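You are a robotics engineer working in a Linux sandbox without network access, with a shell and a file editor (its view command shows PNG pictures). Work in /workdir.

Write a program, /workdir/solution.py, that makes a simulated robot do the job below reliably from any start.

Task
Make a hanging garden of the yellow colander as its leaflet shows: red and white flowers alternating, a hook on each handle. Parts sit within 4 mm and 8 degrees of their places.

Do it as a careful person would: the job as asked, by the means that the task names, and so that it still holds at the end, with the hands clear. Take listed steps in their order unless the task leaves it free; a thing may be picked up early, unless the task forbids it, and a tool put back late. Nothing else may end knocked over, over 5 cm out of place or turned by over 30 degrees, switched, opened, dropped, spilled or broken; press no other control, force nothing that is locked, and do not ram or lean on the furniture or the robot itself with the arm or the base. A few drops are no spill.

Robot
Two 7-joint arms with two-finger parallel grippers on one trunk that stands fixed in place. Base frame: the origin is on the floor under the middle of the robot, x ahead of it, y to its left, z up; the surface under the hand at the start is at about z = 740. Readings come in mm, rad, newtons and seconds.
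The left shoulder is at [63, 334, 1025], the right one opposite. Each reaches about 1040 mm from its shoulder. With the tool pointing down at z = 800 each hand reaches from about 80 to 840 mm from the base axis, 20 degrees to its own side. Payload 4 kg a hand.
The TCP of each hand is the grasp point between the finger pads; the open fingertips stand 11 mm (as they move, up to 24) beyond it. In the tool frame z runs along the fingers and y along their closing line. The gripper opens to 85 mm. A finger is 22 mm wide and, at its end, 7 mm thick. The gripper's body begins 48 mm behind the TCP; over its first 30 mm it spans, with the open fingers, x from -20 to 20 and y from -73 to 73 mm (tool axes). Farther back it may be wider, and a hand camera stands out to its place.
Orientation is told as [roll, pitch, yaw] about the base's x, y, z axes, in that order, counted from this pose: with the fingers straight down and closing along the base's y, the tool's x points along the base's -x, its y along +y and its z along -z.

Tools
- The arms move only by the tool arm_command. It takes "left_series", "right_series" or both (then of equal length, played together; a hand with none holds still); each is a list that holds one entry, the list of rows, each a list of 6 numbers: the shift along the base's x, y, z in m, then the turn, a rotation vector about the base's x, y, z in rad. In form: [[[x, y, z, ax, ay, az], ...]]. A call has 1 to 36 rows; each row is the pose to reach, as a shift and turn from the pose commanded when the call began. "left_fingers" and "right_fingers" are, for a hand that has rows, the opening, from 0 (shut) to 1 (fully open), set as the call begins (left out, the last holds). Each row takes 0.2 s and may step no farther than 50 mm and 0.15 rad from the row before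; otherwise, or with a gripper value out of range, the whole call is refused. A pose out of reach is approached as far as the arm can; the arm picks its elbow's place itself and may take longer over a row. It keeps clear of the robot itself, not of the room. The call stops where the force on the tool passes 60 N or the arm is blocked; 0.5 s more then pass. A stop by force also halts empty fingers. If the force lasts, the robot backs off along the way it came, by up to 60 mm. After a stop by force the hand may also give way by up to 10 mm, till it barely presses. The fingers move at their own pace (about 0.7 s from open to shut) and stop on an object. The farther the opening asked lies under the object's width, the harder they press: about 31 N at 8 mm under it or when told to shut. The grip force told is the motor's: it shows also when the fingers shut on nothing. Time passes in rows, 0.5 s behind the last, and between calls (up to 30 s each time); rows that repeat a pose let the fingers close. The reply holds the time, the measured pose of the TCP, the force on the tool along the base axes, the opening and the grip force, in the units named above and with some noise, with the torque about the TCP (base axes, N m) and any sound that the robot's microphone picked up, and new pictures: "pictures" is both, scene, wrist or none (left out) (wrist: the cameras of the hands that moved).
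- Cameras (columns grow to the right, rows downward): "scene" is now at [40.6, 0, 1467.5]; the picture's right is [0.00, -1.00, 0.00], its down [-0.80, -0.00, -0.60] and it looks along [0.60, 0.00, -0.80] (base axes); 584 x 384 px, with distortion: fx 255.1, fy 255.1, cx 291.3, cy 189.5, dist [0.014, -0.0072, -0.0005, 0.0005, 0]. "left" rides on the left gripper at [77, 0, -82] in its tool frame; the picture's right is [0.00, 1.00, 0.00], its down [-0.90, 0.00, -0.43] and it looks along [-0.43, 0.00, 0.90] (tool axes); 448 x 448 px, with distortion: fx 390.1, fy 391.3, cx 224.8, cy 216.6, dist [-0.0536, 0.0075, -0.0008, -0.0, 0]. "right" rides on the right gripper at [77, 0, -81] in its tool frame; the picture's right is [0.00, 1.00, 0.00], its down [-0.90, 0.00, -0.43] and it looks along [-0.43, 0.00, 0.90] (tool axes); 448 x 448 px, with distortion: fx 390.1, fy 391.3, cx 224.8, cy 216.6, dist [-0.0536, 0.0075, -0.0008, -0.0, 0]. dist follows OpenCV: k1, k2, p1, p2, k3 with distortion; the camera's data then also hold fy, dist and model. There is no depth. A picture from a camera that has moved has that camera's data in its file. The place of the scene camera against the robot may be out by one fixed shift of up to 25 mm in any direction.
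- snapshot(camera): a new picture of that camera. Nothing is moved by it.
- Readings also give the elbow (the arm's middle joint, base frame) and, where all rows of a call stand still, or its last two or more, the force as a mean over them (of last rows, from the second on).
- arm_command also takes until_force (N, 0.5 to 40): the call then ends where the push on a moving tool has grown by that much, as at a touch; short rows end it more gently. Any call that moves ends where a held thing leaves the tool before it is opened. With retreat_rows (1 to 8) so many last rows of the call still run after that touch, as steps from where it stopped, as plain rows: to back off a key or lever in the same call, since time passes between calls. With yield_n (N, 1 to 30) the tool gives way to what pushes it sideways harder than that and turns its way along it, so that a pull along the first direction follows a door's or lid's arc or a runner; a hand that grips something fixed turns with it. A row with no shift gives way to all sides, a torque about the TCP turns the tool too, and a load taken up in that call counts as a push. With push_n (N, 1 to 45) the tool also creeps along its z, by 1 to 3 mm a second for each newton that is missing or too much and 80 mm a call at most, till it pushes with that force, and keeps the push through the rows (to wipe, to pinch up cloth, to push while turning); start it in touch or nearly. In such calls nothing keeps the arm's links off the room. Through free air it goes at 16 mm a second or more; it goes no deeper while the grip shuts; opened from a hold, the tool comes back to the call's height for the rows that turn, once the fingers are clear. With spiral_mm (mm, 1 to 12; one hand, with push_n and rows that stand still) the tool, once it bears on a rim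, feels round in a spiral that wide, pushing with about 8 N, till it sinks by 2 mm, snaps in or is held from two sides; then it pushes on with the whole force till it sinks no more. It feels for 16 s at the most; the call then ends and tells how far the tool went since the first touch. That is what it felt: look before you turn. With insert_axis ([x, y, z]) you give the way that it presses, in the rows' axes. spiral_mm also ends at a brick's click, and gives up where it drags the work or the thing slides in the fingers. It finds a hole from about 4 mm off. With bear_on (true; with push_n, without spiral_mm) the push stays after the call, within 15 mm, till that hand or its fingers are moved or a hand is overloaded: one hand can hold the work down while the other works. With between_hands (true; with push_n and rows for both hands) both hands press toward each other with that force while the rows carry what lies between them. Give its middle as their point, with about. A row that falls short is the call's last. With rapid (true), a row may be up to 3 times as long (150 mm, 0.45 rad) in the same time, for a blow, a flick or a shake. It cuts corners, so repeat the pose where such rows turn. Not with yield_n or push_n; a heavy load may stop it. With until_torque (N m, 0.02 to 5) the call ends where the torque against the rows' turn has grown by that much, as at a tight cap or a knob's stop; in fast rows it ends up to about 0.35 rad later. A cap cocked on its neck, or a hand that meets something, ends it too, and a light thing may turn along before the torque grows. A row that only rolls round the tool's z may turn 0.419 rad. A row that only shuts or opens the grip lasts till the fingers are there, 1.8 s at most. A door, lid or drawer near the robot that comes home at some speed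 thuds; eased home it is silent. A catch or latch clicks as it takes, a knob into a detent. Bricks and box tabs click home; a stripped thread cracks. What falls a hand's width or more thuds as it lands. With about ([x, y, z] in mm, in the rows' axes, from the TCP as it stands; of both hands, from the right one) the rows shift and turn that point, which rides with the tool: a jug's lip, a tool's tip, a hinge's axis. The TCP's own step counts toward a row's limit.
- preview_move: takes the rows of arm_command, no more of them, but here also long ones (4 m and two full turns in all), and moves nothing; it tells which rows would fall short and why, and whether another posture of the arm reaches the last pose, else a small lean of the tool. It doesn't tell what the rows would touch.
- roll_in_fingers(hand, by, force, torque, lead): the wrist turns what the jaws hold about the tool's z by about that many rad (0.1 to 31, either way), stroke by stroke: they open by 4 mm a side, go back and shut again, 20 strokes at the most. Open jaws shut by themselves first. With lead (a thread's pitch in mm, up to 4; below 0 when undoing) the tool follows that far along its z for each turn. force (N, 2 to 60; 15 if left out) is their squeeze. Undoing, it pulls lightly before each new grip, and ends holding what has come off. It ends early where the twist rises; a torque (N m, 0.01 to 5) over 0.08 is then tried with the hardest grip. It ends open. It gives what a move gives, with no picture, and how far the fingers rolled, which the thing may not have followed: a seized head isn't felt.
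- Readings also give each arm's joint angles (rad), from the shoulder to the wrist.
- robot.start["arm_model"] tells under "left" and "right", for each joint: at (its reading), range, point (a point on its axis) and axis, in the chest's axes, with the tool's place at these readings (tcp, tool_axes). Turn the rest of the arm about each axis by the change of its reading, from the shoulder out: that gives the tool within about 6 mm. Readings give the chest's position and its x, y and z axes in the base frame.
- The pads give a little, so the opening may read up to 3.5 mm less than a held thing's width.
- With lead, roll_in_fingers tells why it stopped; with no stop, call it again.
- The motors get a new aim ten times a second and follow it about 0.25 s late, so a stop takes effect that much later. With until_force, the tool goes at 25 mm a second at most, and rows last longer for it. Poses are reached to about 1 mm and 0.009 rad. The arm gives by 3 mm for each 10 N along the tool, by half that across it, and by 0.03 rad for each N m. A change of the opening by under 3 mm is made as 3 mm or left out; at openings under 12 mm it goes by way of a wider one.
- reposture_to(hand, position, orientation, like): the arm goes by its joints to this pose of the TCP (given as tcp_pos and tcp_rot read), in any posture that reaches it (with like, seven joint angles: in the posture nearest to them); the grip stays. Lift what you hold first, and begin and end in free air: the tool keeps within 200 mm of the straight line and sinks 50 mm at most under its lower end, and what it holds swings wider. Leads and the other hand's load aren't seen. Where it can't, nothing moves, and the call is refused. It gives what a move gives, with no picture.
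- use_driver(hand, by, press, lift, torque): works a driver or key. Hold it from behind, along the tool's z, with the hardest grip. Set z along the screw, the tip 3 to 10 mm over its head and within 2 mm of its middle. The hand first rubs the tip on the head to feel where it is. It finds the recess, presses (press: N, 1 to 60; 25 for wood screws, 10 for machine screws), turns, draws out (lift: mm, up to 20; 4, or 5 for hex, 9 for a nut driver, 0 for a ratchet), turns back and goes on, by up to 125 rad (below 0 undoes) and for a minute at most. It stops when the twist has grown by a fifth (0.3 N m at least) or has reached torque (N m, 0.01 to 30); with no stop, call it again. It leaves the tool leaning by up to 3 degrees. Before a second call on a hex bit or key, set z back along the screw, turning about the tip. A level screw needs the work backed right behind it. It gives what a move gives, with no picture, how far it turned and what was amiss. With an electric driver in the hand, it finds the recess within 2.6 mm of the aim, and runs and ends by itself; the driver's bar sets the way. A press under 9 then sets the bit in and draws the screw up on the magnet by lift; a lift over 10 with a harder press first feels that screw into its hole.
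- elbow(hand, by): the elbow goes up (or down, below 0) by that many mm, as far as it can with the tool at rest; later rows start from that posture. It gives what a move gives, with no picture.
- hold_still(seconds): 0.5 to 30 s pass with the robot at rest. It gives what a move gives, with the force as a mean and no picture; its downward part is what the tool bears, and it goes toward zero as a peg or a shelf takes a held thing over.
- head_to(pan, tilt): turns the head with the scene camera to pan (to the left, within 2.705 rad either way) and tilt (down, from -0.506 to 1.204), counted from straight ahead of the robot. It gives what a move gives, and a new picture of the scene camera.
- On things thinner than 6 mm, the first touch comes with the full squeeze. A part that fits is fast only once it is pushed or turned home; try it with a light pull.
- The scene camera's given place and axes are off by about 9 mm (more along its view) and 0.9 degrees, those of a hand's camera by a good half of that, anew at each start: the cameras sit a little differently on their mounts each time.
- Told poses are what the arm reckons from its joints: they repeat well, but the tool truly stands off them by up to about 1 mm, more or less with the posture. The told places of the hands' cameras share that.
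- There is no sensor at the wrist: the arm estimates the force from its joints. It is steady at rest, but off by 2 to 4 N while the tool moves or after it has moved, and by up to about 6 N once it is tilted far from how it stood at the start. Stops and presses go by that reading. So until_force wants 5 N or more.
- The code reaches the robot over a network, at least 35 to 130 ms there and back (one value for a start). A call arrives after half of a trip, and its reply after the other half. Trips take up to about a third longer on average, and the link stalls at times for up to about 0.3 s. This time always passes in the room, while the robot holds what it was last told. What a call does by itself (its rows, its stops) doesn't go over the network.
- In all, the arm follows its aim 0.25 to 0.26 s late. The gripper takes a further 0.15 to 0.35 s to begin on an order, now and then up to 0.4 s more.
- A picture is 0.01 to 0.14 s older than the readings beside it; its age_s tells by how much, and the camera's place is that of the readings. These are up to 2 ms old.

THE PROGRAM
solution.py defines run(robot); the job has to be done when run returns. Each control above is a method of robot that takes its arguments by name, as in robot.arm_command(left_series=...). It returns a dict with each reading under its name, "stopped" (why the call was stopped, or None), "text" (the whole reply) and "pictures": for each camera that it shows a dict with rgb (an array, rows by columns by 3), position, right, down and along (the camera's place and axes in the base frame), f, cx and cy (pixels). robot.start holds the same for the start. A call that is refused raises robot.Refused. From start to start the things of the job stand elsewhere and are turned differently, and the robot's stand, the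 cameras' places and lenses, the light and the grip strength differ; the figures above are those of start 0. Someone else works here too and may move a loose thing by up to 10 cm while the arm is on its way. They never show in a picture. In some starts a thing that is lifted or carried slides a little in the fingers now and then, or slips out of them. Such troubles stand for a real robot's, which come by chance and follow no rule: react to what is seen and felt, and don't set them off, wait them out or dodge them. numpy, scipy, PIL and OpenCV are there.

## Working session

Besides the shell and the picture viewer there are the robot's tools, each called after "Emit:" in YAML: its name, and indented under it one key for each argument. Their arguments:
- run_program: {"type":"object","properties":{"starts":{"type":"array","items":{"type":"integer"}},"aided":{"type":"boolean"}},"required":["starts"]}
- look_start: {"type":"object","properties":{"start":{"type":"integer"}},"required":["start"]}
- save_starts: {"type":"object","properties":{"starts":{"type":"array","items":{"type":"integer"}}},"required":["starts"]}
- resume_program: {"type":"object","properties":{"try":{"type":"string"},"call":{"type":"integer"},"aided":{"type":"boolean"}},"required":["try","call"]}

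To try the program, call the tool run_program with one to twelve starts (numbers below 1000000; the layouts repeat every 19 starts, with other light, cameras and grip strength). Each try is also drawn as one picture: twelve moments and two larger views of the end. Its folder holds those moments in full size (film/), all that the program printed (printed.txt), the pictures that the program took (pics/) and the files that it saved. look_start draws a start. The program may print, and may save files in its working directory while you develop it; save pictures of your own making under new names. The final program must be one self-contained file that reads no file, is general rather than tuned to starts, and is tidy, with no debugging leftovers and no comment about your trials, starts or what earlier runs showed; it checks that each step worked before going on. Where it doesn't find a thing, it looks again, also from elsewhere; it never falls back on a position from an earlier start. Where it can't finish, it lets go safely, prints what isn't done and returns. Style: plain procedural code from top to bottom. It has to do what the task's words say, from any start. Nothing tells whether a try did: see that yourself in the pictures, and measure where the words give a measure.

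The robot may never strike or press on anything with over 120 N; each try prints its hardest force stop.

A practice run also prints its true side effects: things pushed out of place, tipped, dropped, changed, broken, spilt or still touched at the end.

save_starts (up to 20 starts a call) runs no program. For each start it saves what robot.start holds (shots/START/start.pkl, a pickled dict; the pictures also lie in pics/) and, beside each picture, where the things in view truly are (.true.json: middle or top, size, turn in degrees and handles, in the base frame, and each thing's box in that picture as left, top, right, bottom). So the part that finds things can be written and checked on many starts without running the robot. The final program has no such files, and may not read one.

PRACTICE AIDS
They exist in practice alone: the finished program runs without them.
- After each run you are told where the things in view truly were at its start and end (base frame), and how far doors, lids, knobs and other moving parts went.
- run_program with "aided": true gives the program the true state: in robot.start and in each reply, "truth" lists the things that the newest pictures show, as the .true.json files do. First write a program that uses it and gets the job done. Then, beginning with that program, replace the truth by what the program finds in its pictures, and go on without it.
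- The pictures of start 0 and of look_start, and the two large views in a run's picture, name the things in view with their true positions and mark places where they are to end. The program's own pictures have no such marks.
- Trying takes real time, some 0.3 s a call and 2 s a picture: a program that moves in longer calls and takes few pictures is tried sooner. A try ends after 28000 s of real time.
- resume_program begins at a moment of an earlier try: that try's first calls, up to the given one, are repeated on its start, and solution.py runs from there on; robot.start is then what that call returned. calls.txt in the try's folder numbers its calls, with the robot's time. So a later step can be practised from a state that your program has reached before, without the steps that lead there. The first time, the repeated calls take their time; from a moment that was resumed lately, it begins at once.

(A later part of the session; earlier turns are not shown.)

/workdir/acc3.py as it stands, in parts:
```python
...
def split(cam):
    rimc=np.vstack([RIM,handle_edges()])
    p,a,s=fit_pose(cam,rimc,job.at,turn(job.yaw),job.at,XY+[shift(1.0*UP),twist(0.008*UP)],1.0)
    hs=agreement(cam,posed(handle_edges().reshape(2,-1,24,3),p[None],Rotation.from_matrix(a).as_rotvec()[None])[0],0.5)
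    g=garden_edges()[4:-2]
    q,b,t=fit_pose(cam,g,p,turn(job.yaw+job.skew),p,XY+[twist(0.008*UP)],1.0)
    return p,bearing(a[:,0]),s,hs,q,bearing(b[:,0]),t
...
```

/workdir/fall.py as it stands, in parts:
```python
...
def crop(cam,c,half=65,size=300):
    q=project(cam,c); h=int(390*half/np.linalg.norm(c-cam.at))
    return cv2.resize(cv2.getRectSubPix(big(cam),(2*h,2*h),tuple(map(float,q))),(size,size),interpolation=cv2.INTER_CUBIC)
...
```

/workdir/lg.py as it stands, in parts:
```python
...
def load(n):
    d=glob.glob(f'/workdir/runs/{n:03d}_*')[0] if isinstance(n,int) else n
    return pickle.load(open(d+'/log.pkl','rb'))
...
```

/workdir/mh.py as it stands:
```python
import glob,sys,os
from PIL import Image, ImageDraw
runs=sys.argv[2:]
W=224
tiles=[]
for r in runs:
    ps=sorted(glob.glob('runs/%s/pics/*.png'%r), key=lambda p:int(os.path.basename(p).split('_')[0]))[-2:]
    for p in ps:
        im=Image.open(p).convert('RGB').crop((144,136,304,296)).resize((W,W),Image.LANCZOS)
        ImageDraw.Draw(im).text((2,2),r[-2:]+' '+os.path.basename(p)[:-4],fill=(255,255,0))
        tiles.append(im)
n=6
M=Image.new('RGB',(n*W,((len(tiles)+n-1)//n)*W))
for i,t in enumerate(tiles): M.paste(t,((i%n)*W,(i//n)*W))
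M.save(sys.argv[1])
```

Emit:
run_program:
  starts: [144,145,146,148,149,150,151,152,153,154,155,162]

```text
start 144: the program ran to its end; ended at 1157 s after 719 calls; force stops 0; side effects: none; picture: runs/070_start144/film.png
truly, at the start (base frame, mm): yellow colander middle [474.0, 114.0, 805.0], turned 175.0 degrees; blue cup stopper middle [759.0, 601.0, 756.0], turned 86.0 degrees; cork pot disc middle [479.0, 401.0, 751.0], turned -12.0 degrees; clay watering cup middle [761.0, 430.0, 780.0], turned -130.0 degrees; round drain pad middle [689.0, 318.0, 750.0], turned 138.0 degrees; white flower plug middle [837.0, -352.0, 788.0], turned 145.0 degrees; red flower plug middle [480.0, -493.0, 788.0], turned -23.0 degrees; little clay pot middle [428.0, -321.0, 767.0], turned 98.0 degrees; white flower plug middle [723.0, -294.0, 788.0], turned 68.0 degrees; little clay pot middle [544.0, -97.0, 767.0], turned -67.0 degrees; red flower plug middle [588.0, -449.0, 788.0], turned -2.0 degrees; little clay pot middle [374.0, -73.0, 767.0], turned -28.0 degrees; large steel hook middle [696.0, -123.0, 770.0], turned -82.0 degrees; little clay pot middle [566.0, -354.0, 767.0], turned 106.0 degrees; red flower plug middle [533.0, -255.0, 788.0], turned -66.0 degrees; little clay pot middle [811.0, -246.0, 767.0], turned -128.0 degrees
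truly, at the end (base frame, mm): yellow colander middle [473.0, 114.0, 805.0], turned 175.0 degrees; blue cup stopper middle [473.0, 115.0, 911.0], turned 36.0 degrees; cork pot disc middle [473.0, 115.0, 875.0], turned -65.0 degrees; clay watering cup middle [473.0, 114.0, 864.0], turned -171.0 degrees; white flower plug middle [544.0, 147.0, 882.0], turned -146.0 degrees; red flower plug middle [536.0, 70.0, 882.0], turned 117.0 degrees; little clay pot middle [410.0, 159.0, 857.0], turned 79.0 degrees; white flower plug middle [411.0, 159.0, 882.0], turned 49.0 degrees; little clay pot middle [537.0, 70.0, 857.0], turned -42.0 degrees; red flower plug middle [404.0, 83.0, 882.0], turned 38.0 degrees; little clay pot middle [543.0, 147.0, 857.0], turned 20.0 degrees; large steel hook middle [338.0, 125.0, 845.0], turned 175.0 degrees; little clay pot middle [404.0, 82.0, 857.0], turned 174.0 degrees; red flower plug middle [480.0, 192.0, 882.0], turned 54.0 degrees; little clay pot middle [466.0, 39.0, 857.0], turned -65.0 degrees; little clay pot middle [480.0, 191.0, 857.0], turned -67.0 degrees
The hanging garden is finished.

start 145: the program ran to its end; ended at 1087 s after 664 calls; force stops 0; side effects: none; picture: runs/070_start145/film.png
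truly, at the start (base frame, mm): yellow colander middle [544.0, -33.0, 805.0], turned -90.0 degrees; blue cup stopper middle [754.0, 174.0, 756.0], turned 9.0 degrees; cork pot disc middle [432.0, 281.0, 751.0], turned 174.0 degrees; clay watering cup middle [735.0, 409.0, 780.0], turned 178.0 degrees; round drain pad middle [753.0, 290.0, 750.0], turned -14.0 degrees; white flower plug middle [889.0, -385.0, 788.0], turned 39.0 degrees; red flower plug middle [393.0, -401.0, 788.0], turned -24.0 degrees; little clay pot middle [370.0, -549.0, 767.0], turned -58.0 degrees; white flower plug middle [482.0, -504.0, 788.0], turned 152.0 degrees; little clay pot middle [669.0, -483.0, 767.0], turned 143.0 degrees; red flower plug middle [718.0, -186.0, 788.0], turned 77.0 degrees; little clay pot middle [455.0, -294.0, 767.0], turned -134.0 degrees; large steel hook middle [759.0, -408.0, 770.0], turned -92.0 degrees; little clay pot middle [651.0, -302.0, 767.0], turned -91.0 degrees; red flower plug middle [680.0, -619.0, 788.0], turned 52.0 degrees; little clay pot middle [486.0, -613.0, 767.0], turned 175.0 degrees
truly, at the end (base frame, mm): yellow colander middle [544.0, -34.0, 805.0], turned -90.0 degrees; blue cup stopper middle [544.0, -36.0, 911.0], turned 0.0 degrees; cork pot disc middle [544.0, -34.0, 875.0], turned 150.0 degrees; clay watering cup middle [544.0, -34.0, 864.0], turned 128.0 degrees; white flower plug middle [467.0, -35.0, 882.0], turned 38.0 degrees; red flower plug middle [506.0, -102.0, 882.0], turned 15.0 degrees; little clay pot middle [505.0, 31.0, 857.0], turned -68.0 degrees; white flower plug middle [582.0, 34.0, 882.0], turned -171.0 degrees; little clay pot middle [621.0, -35.0, 857.0], turned 131.0 degrees; red flower plug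 middle [621.0, -35.0, 882.0], turned 28.0 degrees; little clay pot middle [582.0, -102.0, 857.0], turned -34.0 degrees; large steel hook middle [544.0, 102.0, 845.0], turned 90.0 degrees; little clay pot middle [582.0, 33.0, 857.0], turned -32.0 degrees; red flower plug middle [504.0, 31.0, 882.0], turned 42.0 degrees; little clay pot middle [466.0, -35.0, 857.0], turned -127.0 degrees; little clay pot middle [506.0, -102.0, 857.0], turned -44.0 degrees
The hanging garden is finished.

start 146: the program ran to its end; ended at 1099 s after 677 calls; force stops 0; side effects: none; picture: runs/070_start146/film.png
truly, at the start (base frame, mm): yellow colander middle [588.0, -21.0, 805.0], turned -77.0 degrees; blue cup stopper middle [842.0, 270.0, 756.0], turned -118.0 degrees; cork pot disc middle [557.0, 298.0, 751.0], turned 89.0 degrees; clay watering cup middle [743.0, 300.0, 780.0], turned -100.0 degrees; round drain pad middle [784.0, 441.0, 750.0], turned -36.0 degrees; white flower plug middle [783.0, -515.0, 788.0], turned -173.0 degrees; red flower plug middle [847.0, -341.0, 788.0], turned 18.0 degrees; little clay pot middle [522.0, -541.0, 767.0], turned 171.0 degrees; white flower plug middle [416.0, -454.0, 788.0], turned 146.0 degrees; little clay pot middle [560.0, -292.0, 767.0], turned -91.0 degrees; red flower plug middle [521.0, -411.0, 788.0], turned -25.0 degrees; little clay pot middle [395.0, -338.0, 767.0], turned -99.0 degrees; large steel hook middle [762.0, -318.0, 770.0], turned -90.0 degrees; little clay pot middle [703.0, -234.0, 767.0], turned 174.0 degrees; red flower plug middle [630.0, -372.0, 788.0], turned -88.0 degrees; little clay pot middle [601.0, -527.0, 767.0], turned -90.0 degrees
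truly, at the end (base frame, mm): yellow colander middle [588.0, -21.0, 805.0], turned -77.0 degrees; blue cup stopper middle [588.0, -23.0, 911.0], turned -128.0 degrees; cork pot disc middle [589.0, -22.0, 875.0], turned 103.0 degrees; clay watering cup middle [589.0, -22.0, 864.0], turned -129.0 degrees; white flower plug middle [642.0, -78.0, 882.0], turned -85.0 degrees; red flower plug middle [537.0, 36.0, 882.0], turned -13.0 degrees; little clay pot middle [567.0, -96.0, 857.0], turned -110.0 degrees; white flower plug middle [612.0, 52.0, 882.0], turned -85.0 degrees; little clay pot middle [611.0, 52.0, 857.0], turned -1.0 degrees; red flower plug middle [665.0, -4.0, 882.0], turned 45.0 degrees; little clay pot middle [642.0, -78.0, 857.0], turned -160.0 degrees; large steel hook middle [621.0, -154.0, 845.0], turned -76.0 degrees; little clay pot middle [536.0, 35.0, 857.0], turned 134.0 degrees; red flower plug middle [568.0, -96.0, 882.0], turned -28.0 degrees; little clay pot middle [664.0, -4.0, 857.0], turned -53.0 degrees; little clay pot middle [514.0, -39.0, 857.0], turned -7.0 degrees
The hanging garden is finished.

start 148: the program ran to its end; ended at 1514 s after 852 calls; force stops 0; side effects: none; picture: runs/070_start148/film.png
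truly, at the start (base frame, mm): yellow colander middle [528.0, -10.0, 805.0], turned -178.0 degrees; blue cup stopper middle [647.0, 284.0, 756.0], turned -152.0 degrees; cork pot disc middle [432.0, 315.0, 751.0], turned 65.0 degrees; clay watering cup middle [740.0, 301.0, 780.0], turned -18.0 degrees; round drain pad middle [771.0, 441.0, 750.0], turned 166.0 degrees; white flower plug middle [849.0, -383.0, 788.0], turned -64.0 degrees; red flower plug middle [391.0, -256.0, 788.0], turned -177.0 degrees; little clay pot middle [546.0, -338.0, 767.0], turned -111.0 degrees; white flower plug middle [306.0, -242.0, 788.0], turned -157.0 degrees; little clay pot middle [552.0, -192.0, 767.0], turned -67.0 degrees; red flower plug middle [601.0, -520.0, 788.0], turned -28.0 degrees; little clay pot middle [631.0, -384.0, 767.0], turned -1.0 degrees; large steel hook middle [783.0, -319.0, 770.0], turned -93.0 degrees; little clay pot middle [542.0, -422.0, 767.0], turned 86.0 degrees; red flower plug middle [650.0, -248.0, 788.0], turned -145.0 degrees; little clay pot middle [313.0, -440.0, 767.0], turned -116.0 degrees
truly, at the end (base frame, mm): yellow colander middle [528.0, -10.0, 805.0], turned -178.0 degrees; blue cup stopper middle [527.0, -9.0, 911.0], turned 168.0 degrees; cork pot disc middle [528.0, -10.0, 875.0], turned 2.0 degrees; clay watering cup middle [527.0, -10.0, 864.0], turned -58.0 degrees; white flower plug middle [463.0, -50.0, 882.0], turned -34.0 degrees; red flower plug middle [531.0, -87.0, 882.0], turned -77.0 degrees; little clay pot middle [531.0, -87.0, 857.0], turned -11.0 degrees; white flower plug middle [596.0, -45.0, 882.0], turned 15.0 degrees; little clay pot middle [595.0, -46.0, 857.0], turned -166.0 degrees; red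 flower plug middle [594.0, 32.0, 882.0], turned 21.0 degrees; little clay pot middle [525.0, 67.0, 857.0], turned 117.0 degrees; large steel hook middle [392.0, -14.0, 845.0], turned -177.0 degrees; little clay pot middle [459.0, 26.0, 857.0], turned 118.0 degrees; red flower plug middle [460.0, 27.0, 882.0], turned -165.0 degrees; little clay pot middle [463.0, -49.0, 857.0], turned 15.0 degrees; little clay pot middle [594.0, 32.0, 857.0], turned 2.0 degrees
The hanging garden is finished.

start 149: the program ran to its end; ended at 1632 s after 917 calls; force stops 0; side effects: none; picture: runs/070_start149/film.png
truly, at the start (base frame, mm): yellow colander middle [506.0, 252.0, 805.0], turned -8.0 degrees; blue cup stopper middle [720.0, 427.0, 756.0], turned -107.0 degrees; cork pot disc middle [546.0, 545.0, 751.0], turned 89.0 degrees; clay watering cup middle [717.0, 258.0, 780.0], turned 64.0 degrees; round drain pad middle [714.0, 350.0, 750.0], turned 95.0 degrees; white flower plug middle [639.0, -340.0, 788.0], turned 14.0 degrees; red flower plug middle [582.0, -97.0, 788.0], turned 0.0 degrees; little clay pot middle [511.0, -178.0, 767.0], turned -139.0 degrees; white flower plug middle [744.0, -388.0, 788.0], turned -175.0 degrees; little clay pot middle [550.0, 6.0, 767.0], turned -78.0 degrees; red flower plug middle [736.0, -193.0, 788.0], turned 103.0 degrees; little clay pot middle [709.0, -51.0, 767.0], turned -110.0 degrees; large steel hook middle [831.0, -120.0, 770.0], turned -66.0 degrees; little clay pot middle [619.0, -171.0, 767.0], turned 168.0 degrees; red flower plug middle [439.0, -62.0, 788.0], turned -140.0 degrees; little clay pot middle [700.0, 33.0, 767.0], turned 80.0 degrees
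truly, at the end (base frame, mm): yellow colander middle [506.0, 252.0, 805.0], turned -8.0 degrees; blue cup stopper middle [507.0, 252.0, 911.0], turned -81.0 degrees; cork pot disc middle [507.0, 252.0, 875.0], turned 52.0 degrees; clay watering cup middle [507.0, 253.0, 864.0], turned 83.0 degrees; white flower plug middle [446.0, 299.0, 882.0], turned 25.0 degrees; red flower plug middle [568.0, 206.0, 882.0], turned 71.0 degrees; little clay pot middle [518.0, 329.0, 857.0], turned -89.0 degrees; white flower plug middle [497.0, 176.0, 882.0], turned -84.0 degrees; little clay pot middle [445.0, 300.0, 857.0], turned -72.0 degrees; red flower plug middle [517.0, 330.0, 882.0], turned 133.0 degrees; little clay pot middle [435.0, 223.0, 857.0], turned -47.0 degrees; large steel hook middle [370.0, 271.0, 845.0], turned 172.0 degrees; little clay pot middle [497.0, 176.0, 857.0], turned -172.0 degrees; red flower plug middle [435.0, 224.0, 882.0], turned -141.0 degrees; little clay pot middle [568.0, 205.0, 857.0], turned 60.0 degrees; little clay pot middle [578.0, 281.0, 857.0], turned -77.0 degrees
The hanging garden is finished.

start 150: the program ran to its end; ended at 1079 s after 651 calls; force stops 0; side effects: none; picture: runs/070_start150/film.png
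truly, at the start (base frame, mm): yellow colander middle [439.0, -29.0, 805.0], turned 178.0 degrees; blue cup stopper middle [697.0, 15.0, 756.0], turned -13.0 degrees; cork pot disc middle [514.0, 319.0, 751.0], turned 124.0 degrees; clay watering cup middle [815.0, 321.0, 780.0], turned 21.0 degrees; round drain pad middle [824.0, 414.0, 750.0], turned 39.0 degrees; white flower plug middle [833.0, -498.0, 788.0], turned 7.0 degrees; red flower plug middle [402.0, -467.0, 788.0], turned -116.0 degrees; little clay pot middle [551.0, -230.0, 767.0], turned -66.0 degrees; white flower plug middle [479.0, -538.0, 788.0], turned 170.0 degrees; little clay pot middle [561.0, -421.0, 767.0], turned -22.0 degrees; red flower plug middle [646.0, -445.0, 788.0], turned -155.0 degrees; little clay pot middle [451.0, -223.0, 767.0], turned -2.0 degrees; large steel hook middle [763.0, -307.0, 770.0], turned -101.0 degrees; little clay pot middle [888.0, -335.0, 767.0], turned -33.0 degrees; red flower plug middle [432.0, -363.0, 788.0], turned -68.0 degrees; little clay pot middle [644.0, -84.0, 767.0], turned -72.0 degrees
truly, at the end (base frame, mm): yellow colander middle [439.0, -29.0, 805.0], turned 178.0 degrees; blue cup stopper middle [441.0, -29.0, 911.0], turned -2.0 degrees; cork pot disc middle [440.0, -30.0, 875.0], turned 58.0 degrees; clay watering cup middle [440.0, -29.0, 864.0], turned -19.0 degrees; white flower plug middle [509.0, 8.0, 882.0], turned 85.0 degrees; red flower plug middle [505.0, -70.0, 882.0], turned 33.0 degrees; little clay pot middle [443.0, 48.0, 857.0], turned 36.0 degrees; white flower plug middle [375.0, 11.0, 882.0], turned 180.0 degrees; little clay pot middle [508.0, 7.0, 857.0], turned 18.0 degrees; red flower plug middle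 [442.0, 48.0, 882.0], turned -15.0 degrees; little clay pot middle [374.0, 11.0, 857.0], turned -61.0 degrees; little clay pot middle [437.0, -107.0, 857.0], turned 15.0 degrees; red flower plug middle [372.0, -65.0, 882.0], turned -28.0 degrees; little clay pot middle [372.0, -66.0, 857.0], turned -131.0 degrees; little clay pot middle [505.0, -71.0, 857.0], turned 118.0 degrees; white flower plug middle [438.0, -107.0, 882.0], turned 38.0 degrees
The hanging garden is finished.

start 151: the program ran to its end; ended at 1050 s after 661 calls; force stops 0; side effects: none; picture: runs/070_start151/film.png
truly, at the start (base frame, mm): yellow colander middle [625.0, -26.0, 805.0], turned -174.0 degrees; blue cup stopper middle [733.0, 375.0, 756.0], turned 166.0 degrees; cork pot disc middle [487.0, 265.0, 751.0], turned 77.0 degrees; clay watering cup middle [749.0, 156.0, 780.0], turned -90.0 degrees; round drain pad middle [821.0, 301.0, 750.0], turned 97.0 degrees; white flower plug middle [702.0, -532.0, 788.0], turned -118.0 degrees; red flower plug middle [856.0, -491.0, 788.0], turned 120.0 degrees; little clay pot middle [435.0, -353.0, 767.0], turned -30.0 degrees; white flower plug middle [359.0, -445.0, 788.0], turned 12.0 degrees; little clay pot middle [630.0, -306.0, 767.0], turned -84.0 degrees; red flower plug middle [591.0, -542.0, 788.0], turned 141.0 degrees; little clay pot middle [639.0, -445.0, 767.0], turned -173.0 degrees; large steel hook middle [744.0, -274.0, 770.0], turned -85.0 degrees; little clay pot middle [658.0, -212.0, 767.0], turned -96.0 degrees; red flower plug middle [859.0, -392.0, 788.0], turned 117.0 degrees; little clay pot middle [408.0, -236.0, 767.0], turned 44.0 degrees
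truly, at the end (base frame, mm): yellow colander middle [625.0, -26.0, 805.0], turned -174.0 degrees; blue cup stopper middle [626.0, -28.0, 911.0], turned 138.0 degrees; cork pot disc middle [625.0, -26.0, 875.0], turned 66.0 degrees; clay watering cup middle [626.0, -26.0, 864.0], turned -100.0 degrees; white flower plug middle [617.0, 50.0, 882.0], turned -129.0 degrees; red flower plug middle [555.0, 5.0, 882.0], turned 122.0 degrees; little clay pot middle [616.0, 50.0, 857.0], turned 78.0 degrees; white flower plug middle [562.0, -72.0, 882.0], turned 121.0 degrees; little clay pot middle [687.0, 19.0, 857.0], turned -54.0 degrees; red flower plug middle [688.0, 18.0, 882.0], turned 153.0 degrees; little clay pot middle [555.0, 5.0, 857.0], turned 170.0 degrees; large steel hook middle [490.0, -42.0, 845.0], turned -175.0 degrees; little clay pot middle [563.0, -72.0, 857.0], turned -87.0 degrees; red flower plug middle [633.0, -102.0, 882.0], turned -145.0 degrees; little clay pot middle [633.0, -102.0, 857.0], turned 105.0 degrees; little clay pot middle [696.0, -59.0, 857.0], turned 125.0 degrees
The hanging garden is finished.

start 152: the program ran to its end; ended at 1135 s after 665 calls; force stops 0; side effects: none; picture: runs/070_start152/film.png
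truly, at the start (base frame, mm): yellow colander middle [560.0, 19.0, 805.0], turned -88.0 degrees; blue cup stopper middle [830.0, 306.0, 756.0], turned 171.0 degrees; cork pot disc middle [450.0, 331.0, 751.0], turned 163.0 degrees; clay watering cup middle [900.0, 300.0, 780.0], turned 84.0 degrees; round drain pad middle [749.0, 377.0, 750.0], turned -85.0 degrees; white flower plug middle [687.0, -425.0, 788.0], turned -122.0 degrees; red flower plug middle [356.0, -322.0, 788.0], turned -10.0 degrees; little clay pot middle [471.0, -536.0, 767.0], turned -153.0 degrees; white flower plug middle [493.0, -325.0, 788.0], turned -171.0 degrees; little clay pot middle [586.0, -457.0, 767.0], turned 167.0 degrees; red flower plug middle [524.0, -229.0, 788.0], turned -61.0 degrees; little clay pot middle [601.0, -273.0, 767.0], turned -90.0 degrees; large steel hook middle [748.0, -278.0, 770.0], turned -72.0 degrees; little clay pot middle [628.0, -188.0, 767.0], turned 120.0 degrees; red flower plug middle [747.0, -12.0, 788.0], turned 85.0 degrees; little clay pot middle [574.0, -369.0, 767.0], turned 85.0 degrees
truly, at the end (base frame, mm): yellow colander middle [560.0, 19.0, 805.0], turned -88.0 degrees; blue cup stopper middle [560.0, 18.0, 911.0], turned 141.0 degrees; cork pot disc middle [560.0, 18.0, 875.0], turned 152.0 degrees; clay watering cup middle [560.0, 18.0, 864.0], turned 54.0 degrees; white flower plug middle [603.0, -47.0, 882.0], turned 21.0 degrees; red flower plug middle [519.0, 83.0, 882.0], turned -79.0 degrees; little clay pot middle [596.0, 86.0, 857.0], turned -63.0 degrees; white flower plug middle [597.0, 87.0, 882.0], turned -150.0 degrees; little clay pot middle [519.0, 84.0, 857.0], turned 156.0 degrees; red flower plug middle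 [638.0, 22.0, 882.0], turned -113.0 degrees; little clay pot middle [525.0, -51.0, 857.0], turned -19.0 degrees; large steel hook middle [566.0, -117.0, 845.0], turned -88.0 degrees; little clay pot middle [483.0, 15.0, 857.0], turned 82.0 degrees; red flower plug middle [526.0, -51.0, 882.0], turned 55.0 degrees; little clay pot middle [603.0, -47.0, 857.0], turned -166.0 degrees; little clay pot middle [637.0, 22.0, 857.0], turned 62.0 degrees
The hanging garden is finished.

start 153: the program ran to its end; ended at 1378 s after 814 calls; force stops 0; side effects: none; picture: runs/070_start153/film.png
truly, at the start (base frame, mm): yellow colander middle [546.0, 30.0, 805.0], turned -81.0 degrees; cork pot disc middle [528.0, 359.0, 751.0], turned 104.0 degrees; clay watering cup middle [800.0, 347.0, 780.0], turned 60.0 degrees; round drain pad middle [890.0, 322.0, 750.0], turned -141.0 degrees; white flower plug middle [855.0, -310.0, 788.0], turned -58.0 degrees; red flower plug middle [431.0, -418.0, 788.0], turned -167.0 degrees; little clay pot middle [524.0, -198.0, 767.0], turned -85.0 degrees; white flower plug middle [450.0, -294.0, 788.0], turned -71.0 degrees; little clay pot middle [665.0, -516.0, 767.0], turned -43.0 degrees; red flower plug middle [576.0, -558.0, 788.0], turned -39.0 degrees; little clay pot middle [532.0, -311.0, 767.0], turned -78.0 degrees; large steel hook middle [756.0, -294.0, 770.0], turned -92.0 degrees; little clay pot middle [716.0, -184.0, 767.0], turned 51.0 degrees; red flower plug middle [628.0, -204.0, 788.0], turned 127.0 degrees; little clay pot middle [644.0, -293.0, 767.0], turned -97.0 degrees; little clay pot middle [403.0, -202.0, 767.0], turned 1.0 degrees
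truly, at the end (base frame, mm): yellow colander middle [546.0, 30.0, 805.0], turned -81.0 degrees; blue cup stopper middle [547.0, 28.0, 911.0], turned -85.0 degrees; cork pot disc middle [546.0, 29.0, 875.0], turned 99.0 degrees; clay watering cup middle [546.0, 29.0, 864.0], turned 35.0 degrees; white flower plug middle [595.0, -31.0, 882.0], turned 52.0 degrees; red flower plug middle [497.0, 89.0, 882.0], turned 172.0 degrees; little clay pot middle [572.0, 101.0, 857.0], turned -18.0 degrees; white flower plug middle [470.0, 17.0, 882.0], turned -70.0 degrees; little clay pot middle [594.0, -31.0, 857.0], turned 75.0 degrees; red flower plug middle [518.0, -44.0, 882.0], turned 46.0 degrees; little clay pot middle [517.0, -44.0, 857.0], turned 2.0 degrees; large steel hook middle [567.0, -104.0, 845.0], turned -82.0 degrees; little clay pot middle [622.0, 41.0, 857.0], turned 50.0 degrees; red flower plug middle [623.0, 41.0, 882.0], turned 166.0 degrees; little clay pot middle [469.0, 17.0, 857.0], turned -117.0 degrees; little clay pot middle [497.0, 89.0, 857.0], turned -41.0 degrees
The hanging garden is finished.

start 154: the program ran to its end; ended at 1084 s after 648 calls; force stops 0; side effects: none; picture: runs/070_start154/film.png
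truly, at the start (base frame, mm): yellow colander middle [566.0, 83.0, 805.0], turned 4.0 degrees; blue cup stopper middle [671.0, 316.0, 756.0], turned -89.0 degrees; cork pot disc middle [499.0, 370.0, 751.0], turned 2.0 degrees; clay watering cup middle [888.0, 319.0, 780.0], turned -108.0 degrees; round drain pad middle [827.0, 526.0, 750.0], turned -179.0 degrees; white flower plug middle [654.0, -339.0, 788.0], turned 137.0 degrees; red flower plug middle [548.0, -366.0, 788.0], turned -162.0 degrees; little clay pot middle [600.0, -166.0, 767.0], turned -17.0 degrees; white flower plug middle [353.0, -61.0, 788.0], turned -79.0 degrees; little clay pot middle [345.0, -216.0, 767.0], turned -48.0 degrees; red flower plug middle [820.0, -426.0, 788.0], turned -103.0 degrees; little clay pot middle [451.0, -268.0, 767.0], turned -153.0 degrees; large steel hook middle [731.0, -251.0, 770.0], turned -81.0 degrees; little clay pot middle [699.0, -151.0, 767.0], turned -114.0 degrees; red flower plug middle [594.0, -257.0, 788.0], turned 113.0 degrees; little clay pot middle [847.0, -266.0, 767.0], turned 129.0 degrees
truly, at the end (base frame, mm): yellow colander middle [564.0, 83.0, 805.0], turned 5.0 degrees; blue cup stopper middle [565.0, 84.0, 911.0], turned -121.0 degrees; cork pot disc middle [565.0, 83.0, 875.0], turned -56.0 degrees; clay watering cup middle [564.0, 82.0, 864.0], turned -88.0 degrees; white flower plug middle [560.0, 159.0, 882.0], turned 105.0 degrees; red flower plug middle [572.0, 5.0, 882.0], turned -84.0 degrees; little clay pot middle [501.0, 39.0, 857.0], turned 42.0 degrees; white flower plug middle [501.0, 38.0, 882.0], turned -89.0 degrees; little clay pot middle [572.0, 5.0, 857.0], turned 45.0 degrees; red flower plug middle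 [495.0, 116.0, 882.0], turned -104.0 degrees; little clay pot middle [560.0, 159.0, 857.0], turned -53.0 degrees; little clay pot middle [629.0, 127.0, 857.0], turned -41.0 degrees; red flower plug middle [629.0, 127.0, 882.0], turned -176.0 degrees; little clay pot middle [635.0, 49.0, 857.0], turned 89.0 degrees; little clay pot middle [495.0, 116.0, 857.0], turned -46.0 degrees; white flower plug middle [635.0, 48.0, 882.0], turned 102.0 degrees
The hanging garden is finished.

start 155: the program ran to its end; ended at 1361 s after 831 calls; force stops 0; side effects: none; picture: runs/070_start155/film.png
truly, at the start (base frame, mm): yellow colander middle [584.0, 60.0, 805.0], turned -90.0 degrees; blue cup stopper middle [747.0, 543.0, 756.0], turned 10.0 degrees; cork pot disc middle [495.0, 392.0, 751.0], turned -92.0 degrees; clay watering cup middle [753.0, 194.0, 780.0], turned -154.0 degrees; round drain pad middle [758.0, 391.0, 750.0], turned 127.0 degrees; white flower plug middle [412.0, -71.0, 788.0], turned -26.0 degrees; red flower plug middle [836.0, -376.0, 788.0], turned -171.0 degrees; little clay pot middle [565.0, -260.0, 767.0], turned -111.0 degrees; white flower plug middle [524.0, -347.0, 788.0], turned -3.0 degrees; little clay pot middle [891.0, -234.0, 767.0], turned 70.0 degrees; red flower plug middle [681.0, -148.0, 788.0], turned 117.0 degrees; little clay pot middle [327.0, 18.0, 767.0], turned 76.0 degrees; large steel hook middle [766.0, -207.0, 770.0], turned -98.0 degrees; little clay pot middle [646.0, -473.0, 767.0], turned -149.0 degrees; red flower plug middle [794.0, -479.0, 788.0], turned 99.0 degrees; little clay pot middle [679.0, -223.0, 767.0], turned -89.0 degrees
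truly, at the end (base frame, mm): yellow colander middle [584.0, 60.0, 805.0], turned -90.0 degrees; blue cup stopper middle [585.0, 61.0, 911.0], turned -31.0 degrees; cork pot disc middle [584.0, 60.0, 875.0], turned -90.0 degrees; clay watering cup middle [584.0, 60.0, 864.0], turned -174.0 degrees; white flower plug middle [622.0, 128.0, 882.0], turned 43.0 degrees; red flower plug middle [547.0, -7.0, 882.0], turned -110.0 degrees; little clay pot middle [546.0, -7.0, 857.0], turned -123.0 degrees; white flower plug middle [507.0, 59.0, 882.0], turned 36.0 degrees; little clay pot middle [623.0, -6.0, 857.0], turned 142.0 degrees; red flower plug middle [662.0, 60.0, 882.0], turned 117.0 degrees; little clay pot middle [622.0, 127.0, 857.0], turned -174.0 degrees; large steel hook middle [584.0, -77.0, 845.0], turned -89.0 degrees; little clay pot middle [544.0, 127.0, 857.0], turned -10.0 degrees; red flower plug middle [545.0, 126.0, 882.0], turned 77.0 degrees; little clay pot middle [507.0, 59.0, 857.0], turned -149.0 degrees; little clay pot middle [661.0, 59.0, 857.0], turned -104.0 degrees
The hanging garden is finished.

start 162: the program ran to its end; ended at 1140 s after 684 calls; force stops 0; side effects: none; picture: runs/070_start162/film.png
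truly, at the start (base frame, mm): yellow colander middle [525.0, -61.0, 805.0], turned -180.0 degrees; blue cup stopper middle [462.0, 189.0, 756.0], turned -86.0 degrees; cork pot disc middle [811.0, 294.0, 751.0], turned 81.0 degrees; clay watering cup middle [558.0, 404.0, 780.0], turned -52.0 degrees; round drain pad middle [729.0, 50.0, 750.0], turned -70.0 degrees; white flower plug middle [665.0, -608.0, 788.0], turned 140.0 degrees; red flower plug middle [481.0, -244.0, 788.0], turned 99.0 degrees; little clay pot middle [516.0, -629.0, 767.0], turned 93.0 degrees; white flower plug middle [331.0, -315.0, 788.0], turned 147.0 degrees; little clay pot middle [591.0, -236.0, 767.0], turned -113.0 degrees; red flower plug middle [631.0, -400.0, 788.0], turned -105.0 degrees; little clay pot middle [461.0, -510.0, 767.0], turned 141.0 degrees; large steel hook middle [734.0, -283.0, 770.0], turned -103.0 degrees; little clay pot middle [545.0, -374.0, 767.0], turned 66.0 degrees; red flower plug middle [758.0, -542.0, 788.0], turned -103.0 degrees; little clay pot middle [754.0, -626.0, 767.0], turned 1.0 degrees
truly, at the end (base frame, mm): yellow colander middle [525.0, -61.0, 805.0], turned -180.0 degrees; blue cup stopper middle [528.0, -61.0, 911.0], turned -107.0 degrees; cork pot disc middle [526.0, -62.0, 875.0], turned 60.0 degrees; clay watering cup middle [527.0, -62.0, 864.0], turned 6.0 degrees; white flower plug middle [593.0, -100.0, 882.0], turned 101.0 degrees; red flower plug middle [460.0, -24.0, 882.0], turned 60.0 degrees; little clay pot middle [593.0, -99.0, 857.0], turned 73.0 degrees; white flower plug middle [461.0, -101.0, 882.0], turned 99.0 degrees; little clay pot middle [461.0, -23.0, 857.0], turned 136.0 degrees; red flower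 plug middle [526.0, -139.0, 882.0], turned -26.0 degrees; little clay pot middle [526.0, 15.0, 857.0], turned -89.0 degrees; large steel hook middle [388.0, -62.0, 845.0], turned -179.0 degrees; little clay pot middle [527.0, -139.0, 857.0], turned 154.0 degrees; red flower plug middle [593.0, -22.0, 882.0], turned -52.0 degrees; little clay pot middle [461.0, -100.0, 857.0], turned 80.0 degrees; little clay pot middle [593.0, -23.0, 857.0], turned -40.0 degrees
The hanging garden is finished.
```

```bash
cd /workdir; R=$(ls runs | grep ^070_ | tr '\n' ' '); python mh.py /tmp/h.png $R; python - <<'E'
import glob,os
from PIL import Image, ImageDraw
W=220; tiles=[]
for d in sorted(glob.glob('/workdir/runs/070_*')):
    ps=sorted(glob.glob(d+'/pics/*.png'), key=lambda p:int(os.path.basename(p).split('_')[0]))
    im=Image.open(ps[-3]).convert('RGB').crop((64,56,384,376)).resize((W,W),Image.LANCZOS); ImageDraw.Draw(im).text((2,2),d[-3:],fill=(255,255,0)); tiles.append(im)
M=Image.new('RGB',(6*W,2*W))
for i,t in enumerate(tiles): M.paste(t,((i%6)*W,(i//6)*W))
M.save('/tmp/g.png')
E
cat > meas.py <<'E'
import numpy as np,sys
def meas(n,c,yaw,stop,disc,cup,hook,pts):
    c=np.array(c); H=np.array([c+77.5*np.array([np.cos(a),np.sin(a)]) for a in np.radians(yaw+30+60*np.arange(6))])
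    e=max(np.linalg.norm(H-p,axis=1).min() for p in np.array(pts).reshape(-1,2))
    mid=max(np.linalg.norm(np.array(p)-c) for p in (stop,disc,cup))
    hk=''
    if hook:
        v=np.array(hook)-c; u=np.array([np.cos(np.radians(yaw)),np.sin(np.radians(yaw))]); hk='hook r %.1f side %.1f'%(abs(v@u),v[0]*u[1]-v[1]*u[0])
    print(n,'pots/flowers %.1f'%e,'centre parts %.1f'%mid,hk)
E
python - <<'E'
from meas import meas
meas(144,(473,114),175,(473,115),(473,115),(473,114),(338,125),[544,147,536,70,410,159,411,159,537,70,404,83,543,147,404,82,480,192,466,39,480,191])
meas(145,(544,-34),-90,(544,-36),(544,-34),(544,-34),(544,102),[467,-35,506,-102,505,31,582,34,621,-35,582,-102,582,33,504,31,466,-35])
meas(146,(588,-21),-77,(588,-23),(589,-22),(589,-22),(621,-154),[642,-78,537,36,567,-96,612,52,611,52,665,-4,536,35,568,-96,664,-4,514,-39])
meas(148,(528,-10),-178,(527,-9),(528,-10),(527,-10),(392,-14),[463,-50,531,-87,596,-45,595,-46,594,32,525,67,459,26,460,27,463,-49])
meas(149,(506,252),-8,(507,252),(507,252),(507,253),(370,271),[446,299,568,206,518,329,497,176,445,300,517,330,435,223,435,224,568,205,578,281])
meas(150,(439,-29),178,(441,-29),(440,-30),(440,-29),None,[509,8,505,-70,443,48,375,11,508,7,442,48,374,11,437,-107,372,-65,372,-66,505,-71,438,-107])
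meas(151,(625,-26),-174,(626,-28),(625,-26),(626,-26),(490,-42),[617,50,555,5,616,50,562,-72,687,19,688,18,563,-72,633,-102,696,-59])
meas(152,(560,19),-88,(560,18),(560,18),(560,18),(566,-117),[603,-47,519,83,596,86,597,87,519,84,638,22,525,-51,483,15,526,-51,637,22])
meas(153,(546,30),-81,(547,28),(546,29),(546,29),(567,-104),[595,-31,497,89,572,101,470,17,594,-31,518,-44,517,-44,622,41,623,41,469,17])
meas(154,(564,83),5,(565,84),(565,83),(564,82),None,[560,159,572,5,501,39,501,38,495,116,629,127,635,49,635,48])
meas(155,(584,60),-90,(585,61),(584,60),(584,60),(584,-77),[622,128,547,-7,546,-7,507,59,623,-6,662,60,622,127,544,127,545,126,661,59])
meas(162,(525,-61),-180,(528,-61),(526,-62),(527,-62),(388,-62),[593,-100,460,-24,593,-99,461,-101,461,-23,526,-139,526,15,527,-139,593,-22,461,-100,593,-23])
E
sed -n 861p solution.py; grep -n "log(\|#DEV\|open(" solution.py | cut -c1-120
```

```text
144 pots/flowers 2.2 centre parts 1.0 hook r 135.4 side -0.8
145 pots/flowers 2.5 centre parts 2.0 hook r 136.0 side -0.0
146 pots/flowers 2.8 centre parts 2.0 hook r 137.0 side -2.2
148 pots/flowers 2.2 centre parts 1.4 hook r 136.1 side 0.7
149 pots/flowers 1.9 centre parts 1.4 hook r 137.3 side 0.1
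150 pots/flowers 2.0 centre parts 2.0 
151 pots/flowers 1.6 centre parts 2.2 hook r 135.9 side -1.8
152 pots/flowers 2.9 centre parts 1.0 hook r 136.1 side -1.3
153 pots/flowers 2.2 centre parts 2.2 hook r 135.6 side 0.2
154 pots/flowers 3.0 centre parts 1.4 
155 pots/flowers 1.8 centre parts 1.4 hook r 137.0 side 0.0
162 pots/flowers 3.4 centre parts 3.0 hook r 137.0 side -1.0
    """The stray spots that lie in the open, away from all that is known. The cup's colour is too like the table's for that."""
277:    cam.tint = (np.log(smooth[..., [0, 2]] / smooth[..., [1]]) - rig.grey[hand]).astype(np.float32)
354:    change = np.log((cv2.GaussianBlur(cam.rgb, (0, 0), 0.8) + 30.0) / (cv2.GaussianBlur(behind, (0, 0), 0.8) + 30.0)
508:            tints = np.log(colours[:, [0, 2]] / colours[:, [1]])
803:        shade, inside = np.log(sample(cam.bright, pixels) + 1), (np.abs(pixels - 224) < 220).all(2)
```

View /tmp/h.png

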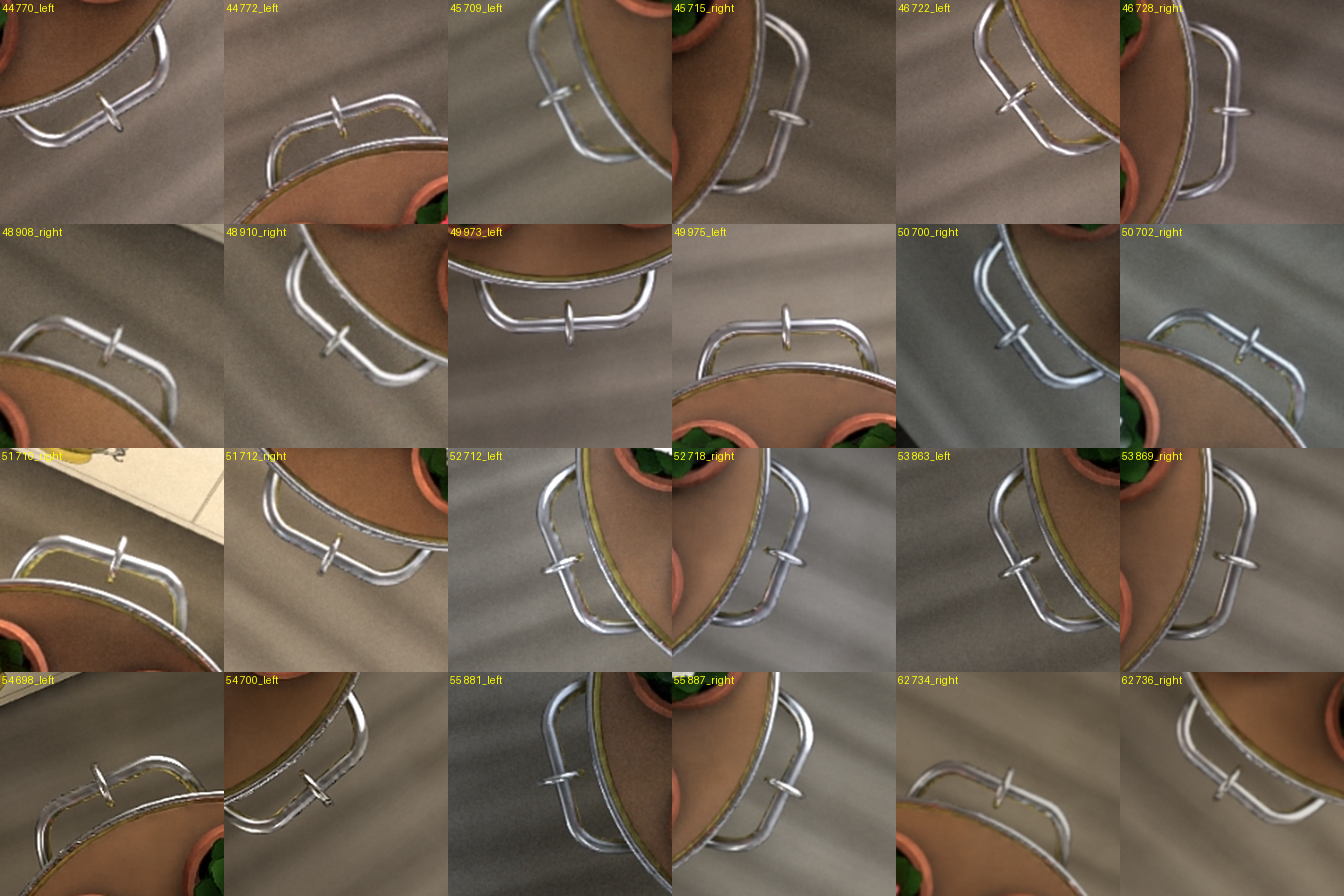

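View /tmp/g.png

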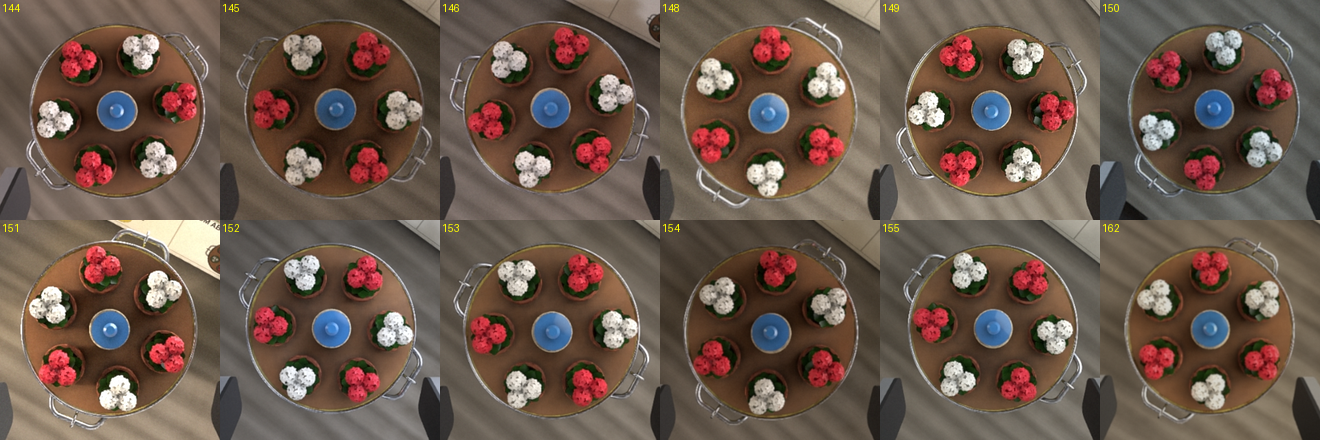

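```bash
cd /workdir; cat > ev.py <<'E'
import glob,os,json,sys,numpy as np
from PIL import Image, ImageDraw
out=sys.argv[1]; W=165; rows=[]
for r in sys.argv[2:]:
    ps=sorted(glob.glob('runs/%s/pics/*.png'%r), key=lambda p:int(os.path.basename(p).split('_')[0]))
    ps=[p for p in ps if 'scene' not in p and not os.path.basename(p).startswith('000')]
    J=[json.load(open(p[:-4]+'.json')) for p in ps]
    high=[j['position'][2]>1215 for j in J]
    n0=max(i for i in range(40) if high[i] and not any(high[i+1:i+6]))
    n0=min(i for i in range(15,45) if high[i] and not any(high[i+1:i+4]))
    ev=[i for i in range(n0+1,len(ps)) if high[i] and not high[i-1]]
    print(r,len(ps),[(os.path.basename(ps[i])[:-4],next((k for k in range(99) if i+k>=len(ps) or not high[i+k]))) for i in ev])
    if ev: rows.append((r,[ps[i] for i in ev]))
tiles=[(r,p) for r,l in rows for p in l]
M=Image.new('RGB',(8*W,((len(tiles)+7)//8)*W))
for i,(r,p) in enumerate(tiles):
    im=Image.open(p).convert('RGB').resize((W,W),Image.LANCZOS); ImageDraw.Draw(im).text((2,2),r[-3:]+' '+os.path.basename(p)[:-4],fill=(255,255,0)); M.paste(im,((i%8)*W,(i//8)*W))
M.save(out)
E
python ev.py /tmp/a.png $(ls runs | grep ^070_)
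```

```text
070_start144 141 [('159_right', 1), ('218_left', 1), ('277_left', 1), ('312_left', 1), ('765_right', 1)]
070_start145 127 [('504_right', 1), ('704_right', 1)]
070_start146 132 [('154_left', 1), ('593_right', 1), ('717_right', 1)]
070_start148 140 [('398_right', 5), ('906_right', 1)]
070_start149 155 [('160_right', 1), ('210_left', 1), ('237_right', 1), ('265_right', 1), ('274_right', 3), ('676_left', 1), ('967_right', 1)]
070_start150 127 [('698_right', 1)]
070_start151 127 [('708_right', 1)]
070_start152 127 [('706_right', 1)]
070_start153 156 [('132_left', 1), ('226_left', 1), ('252_left', 1), ('278_left', 1), ('625_right', 2), ('858_right', 1)]
070_start154 127 [('181_left', 1), ('692_right', 1)]
070_start155 157 [('174_left', 1), ('352_right', 1), ('432_right', 1), ('467_left', 1), ('645_right', 1), ('876_right', 1)]
070_start162 134 [('178_left', 1), ('206_left', 1), ('732_right', 1)]
```

View /tmp/a.png

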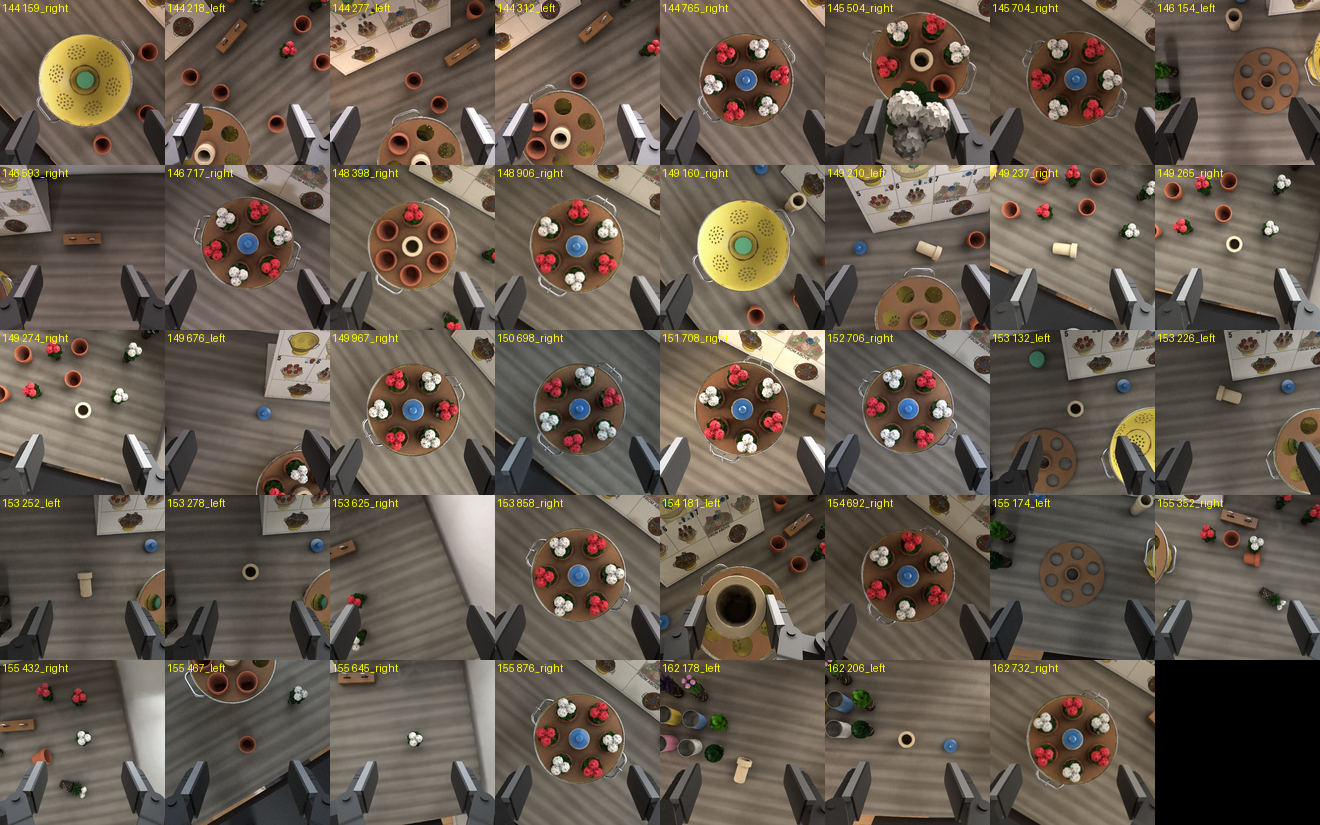

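```bash
cd /workdir; cat > rng.py <<'E'
import glob,os,sys
from PIL import Image, ImageDraw
W=150; tiles=[]
for a in sys.argv[2:]:
    r,lo,hi=a.split(':')
    ps=sorted(glob.glob('runs/%s/pics/*.png'%r), key=lambda p:int(os.path.basename(p).split('_')[0]))
    tiles+=[(r,p) for p in ps if int(lo)<=int(os.path.basename(p).split('_')[0])<=int(hi)]
M=Image.new('RGB',(9*W,((len(tiles)+8)//9)*W))
for i,(r,p) in enumerate(tiles):
    im=Image.open(p).convert('RGB').resize((W,W),Image.LANCZOS); ImageDraw.Draw(im).text((2,2),r[-3:]+' '+os.path.basename(p)[:-4],fill=(255,255,0)); M.paste(im,((i%9)*W,(i//9)*W))
M.save(sys.argv[1]); print(len(tiles))
E
python rng.py /tmp/a.png 070_start148:385:450 070_start144:208:222 070_start144:268:280 070_start153:600:640 070_start155:322:356; ls runs/070_start148/pics | grep png | sort -n | tr -d 'a-z_.' | tail -50 | tr '\n' ' '
```

```text
38
466 473 479 481 486 492 494 501 507 509 514 519 521 527 534 536 542 547 550 556 565 567 576 578 585 595 599 623 625 671 673 720 722 731 735 746 751 755 781 783 831 833 878 880 889 893 903 906 908 910 
```

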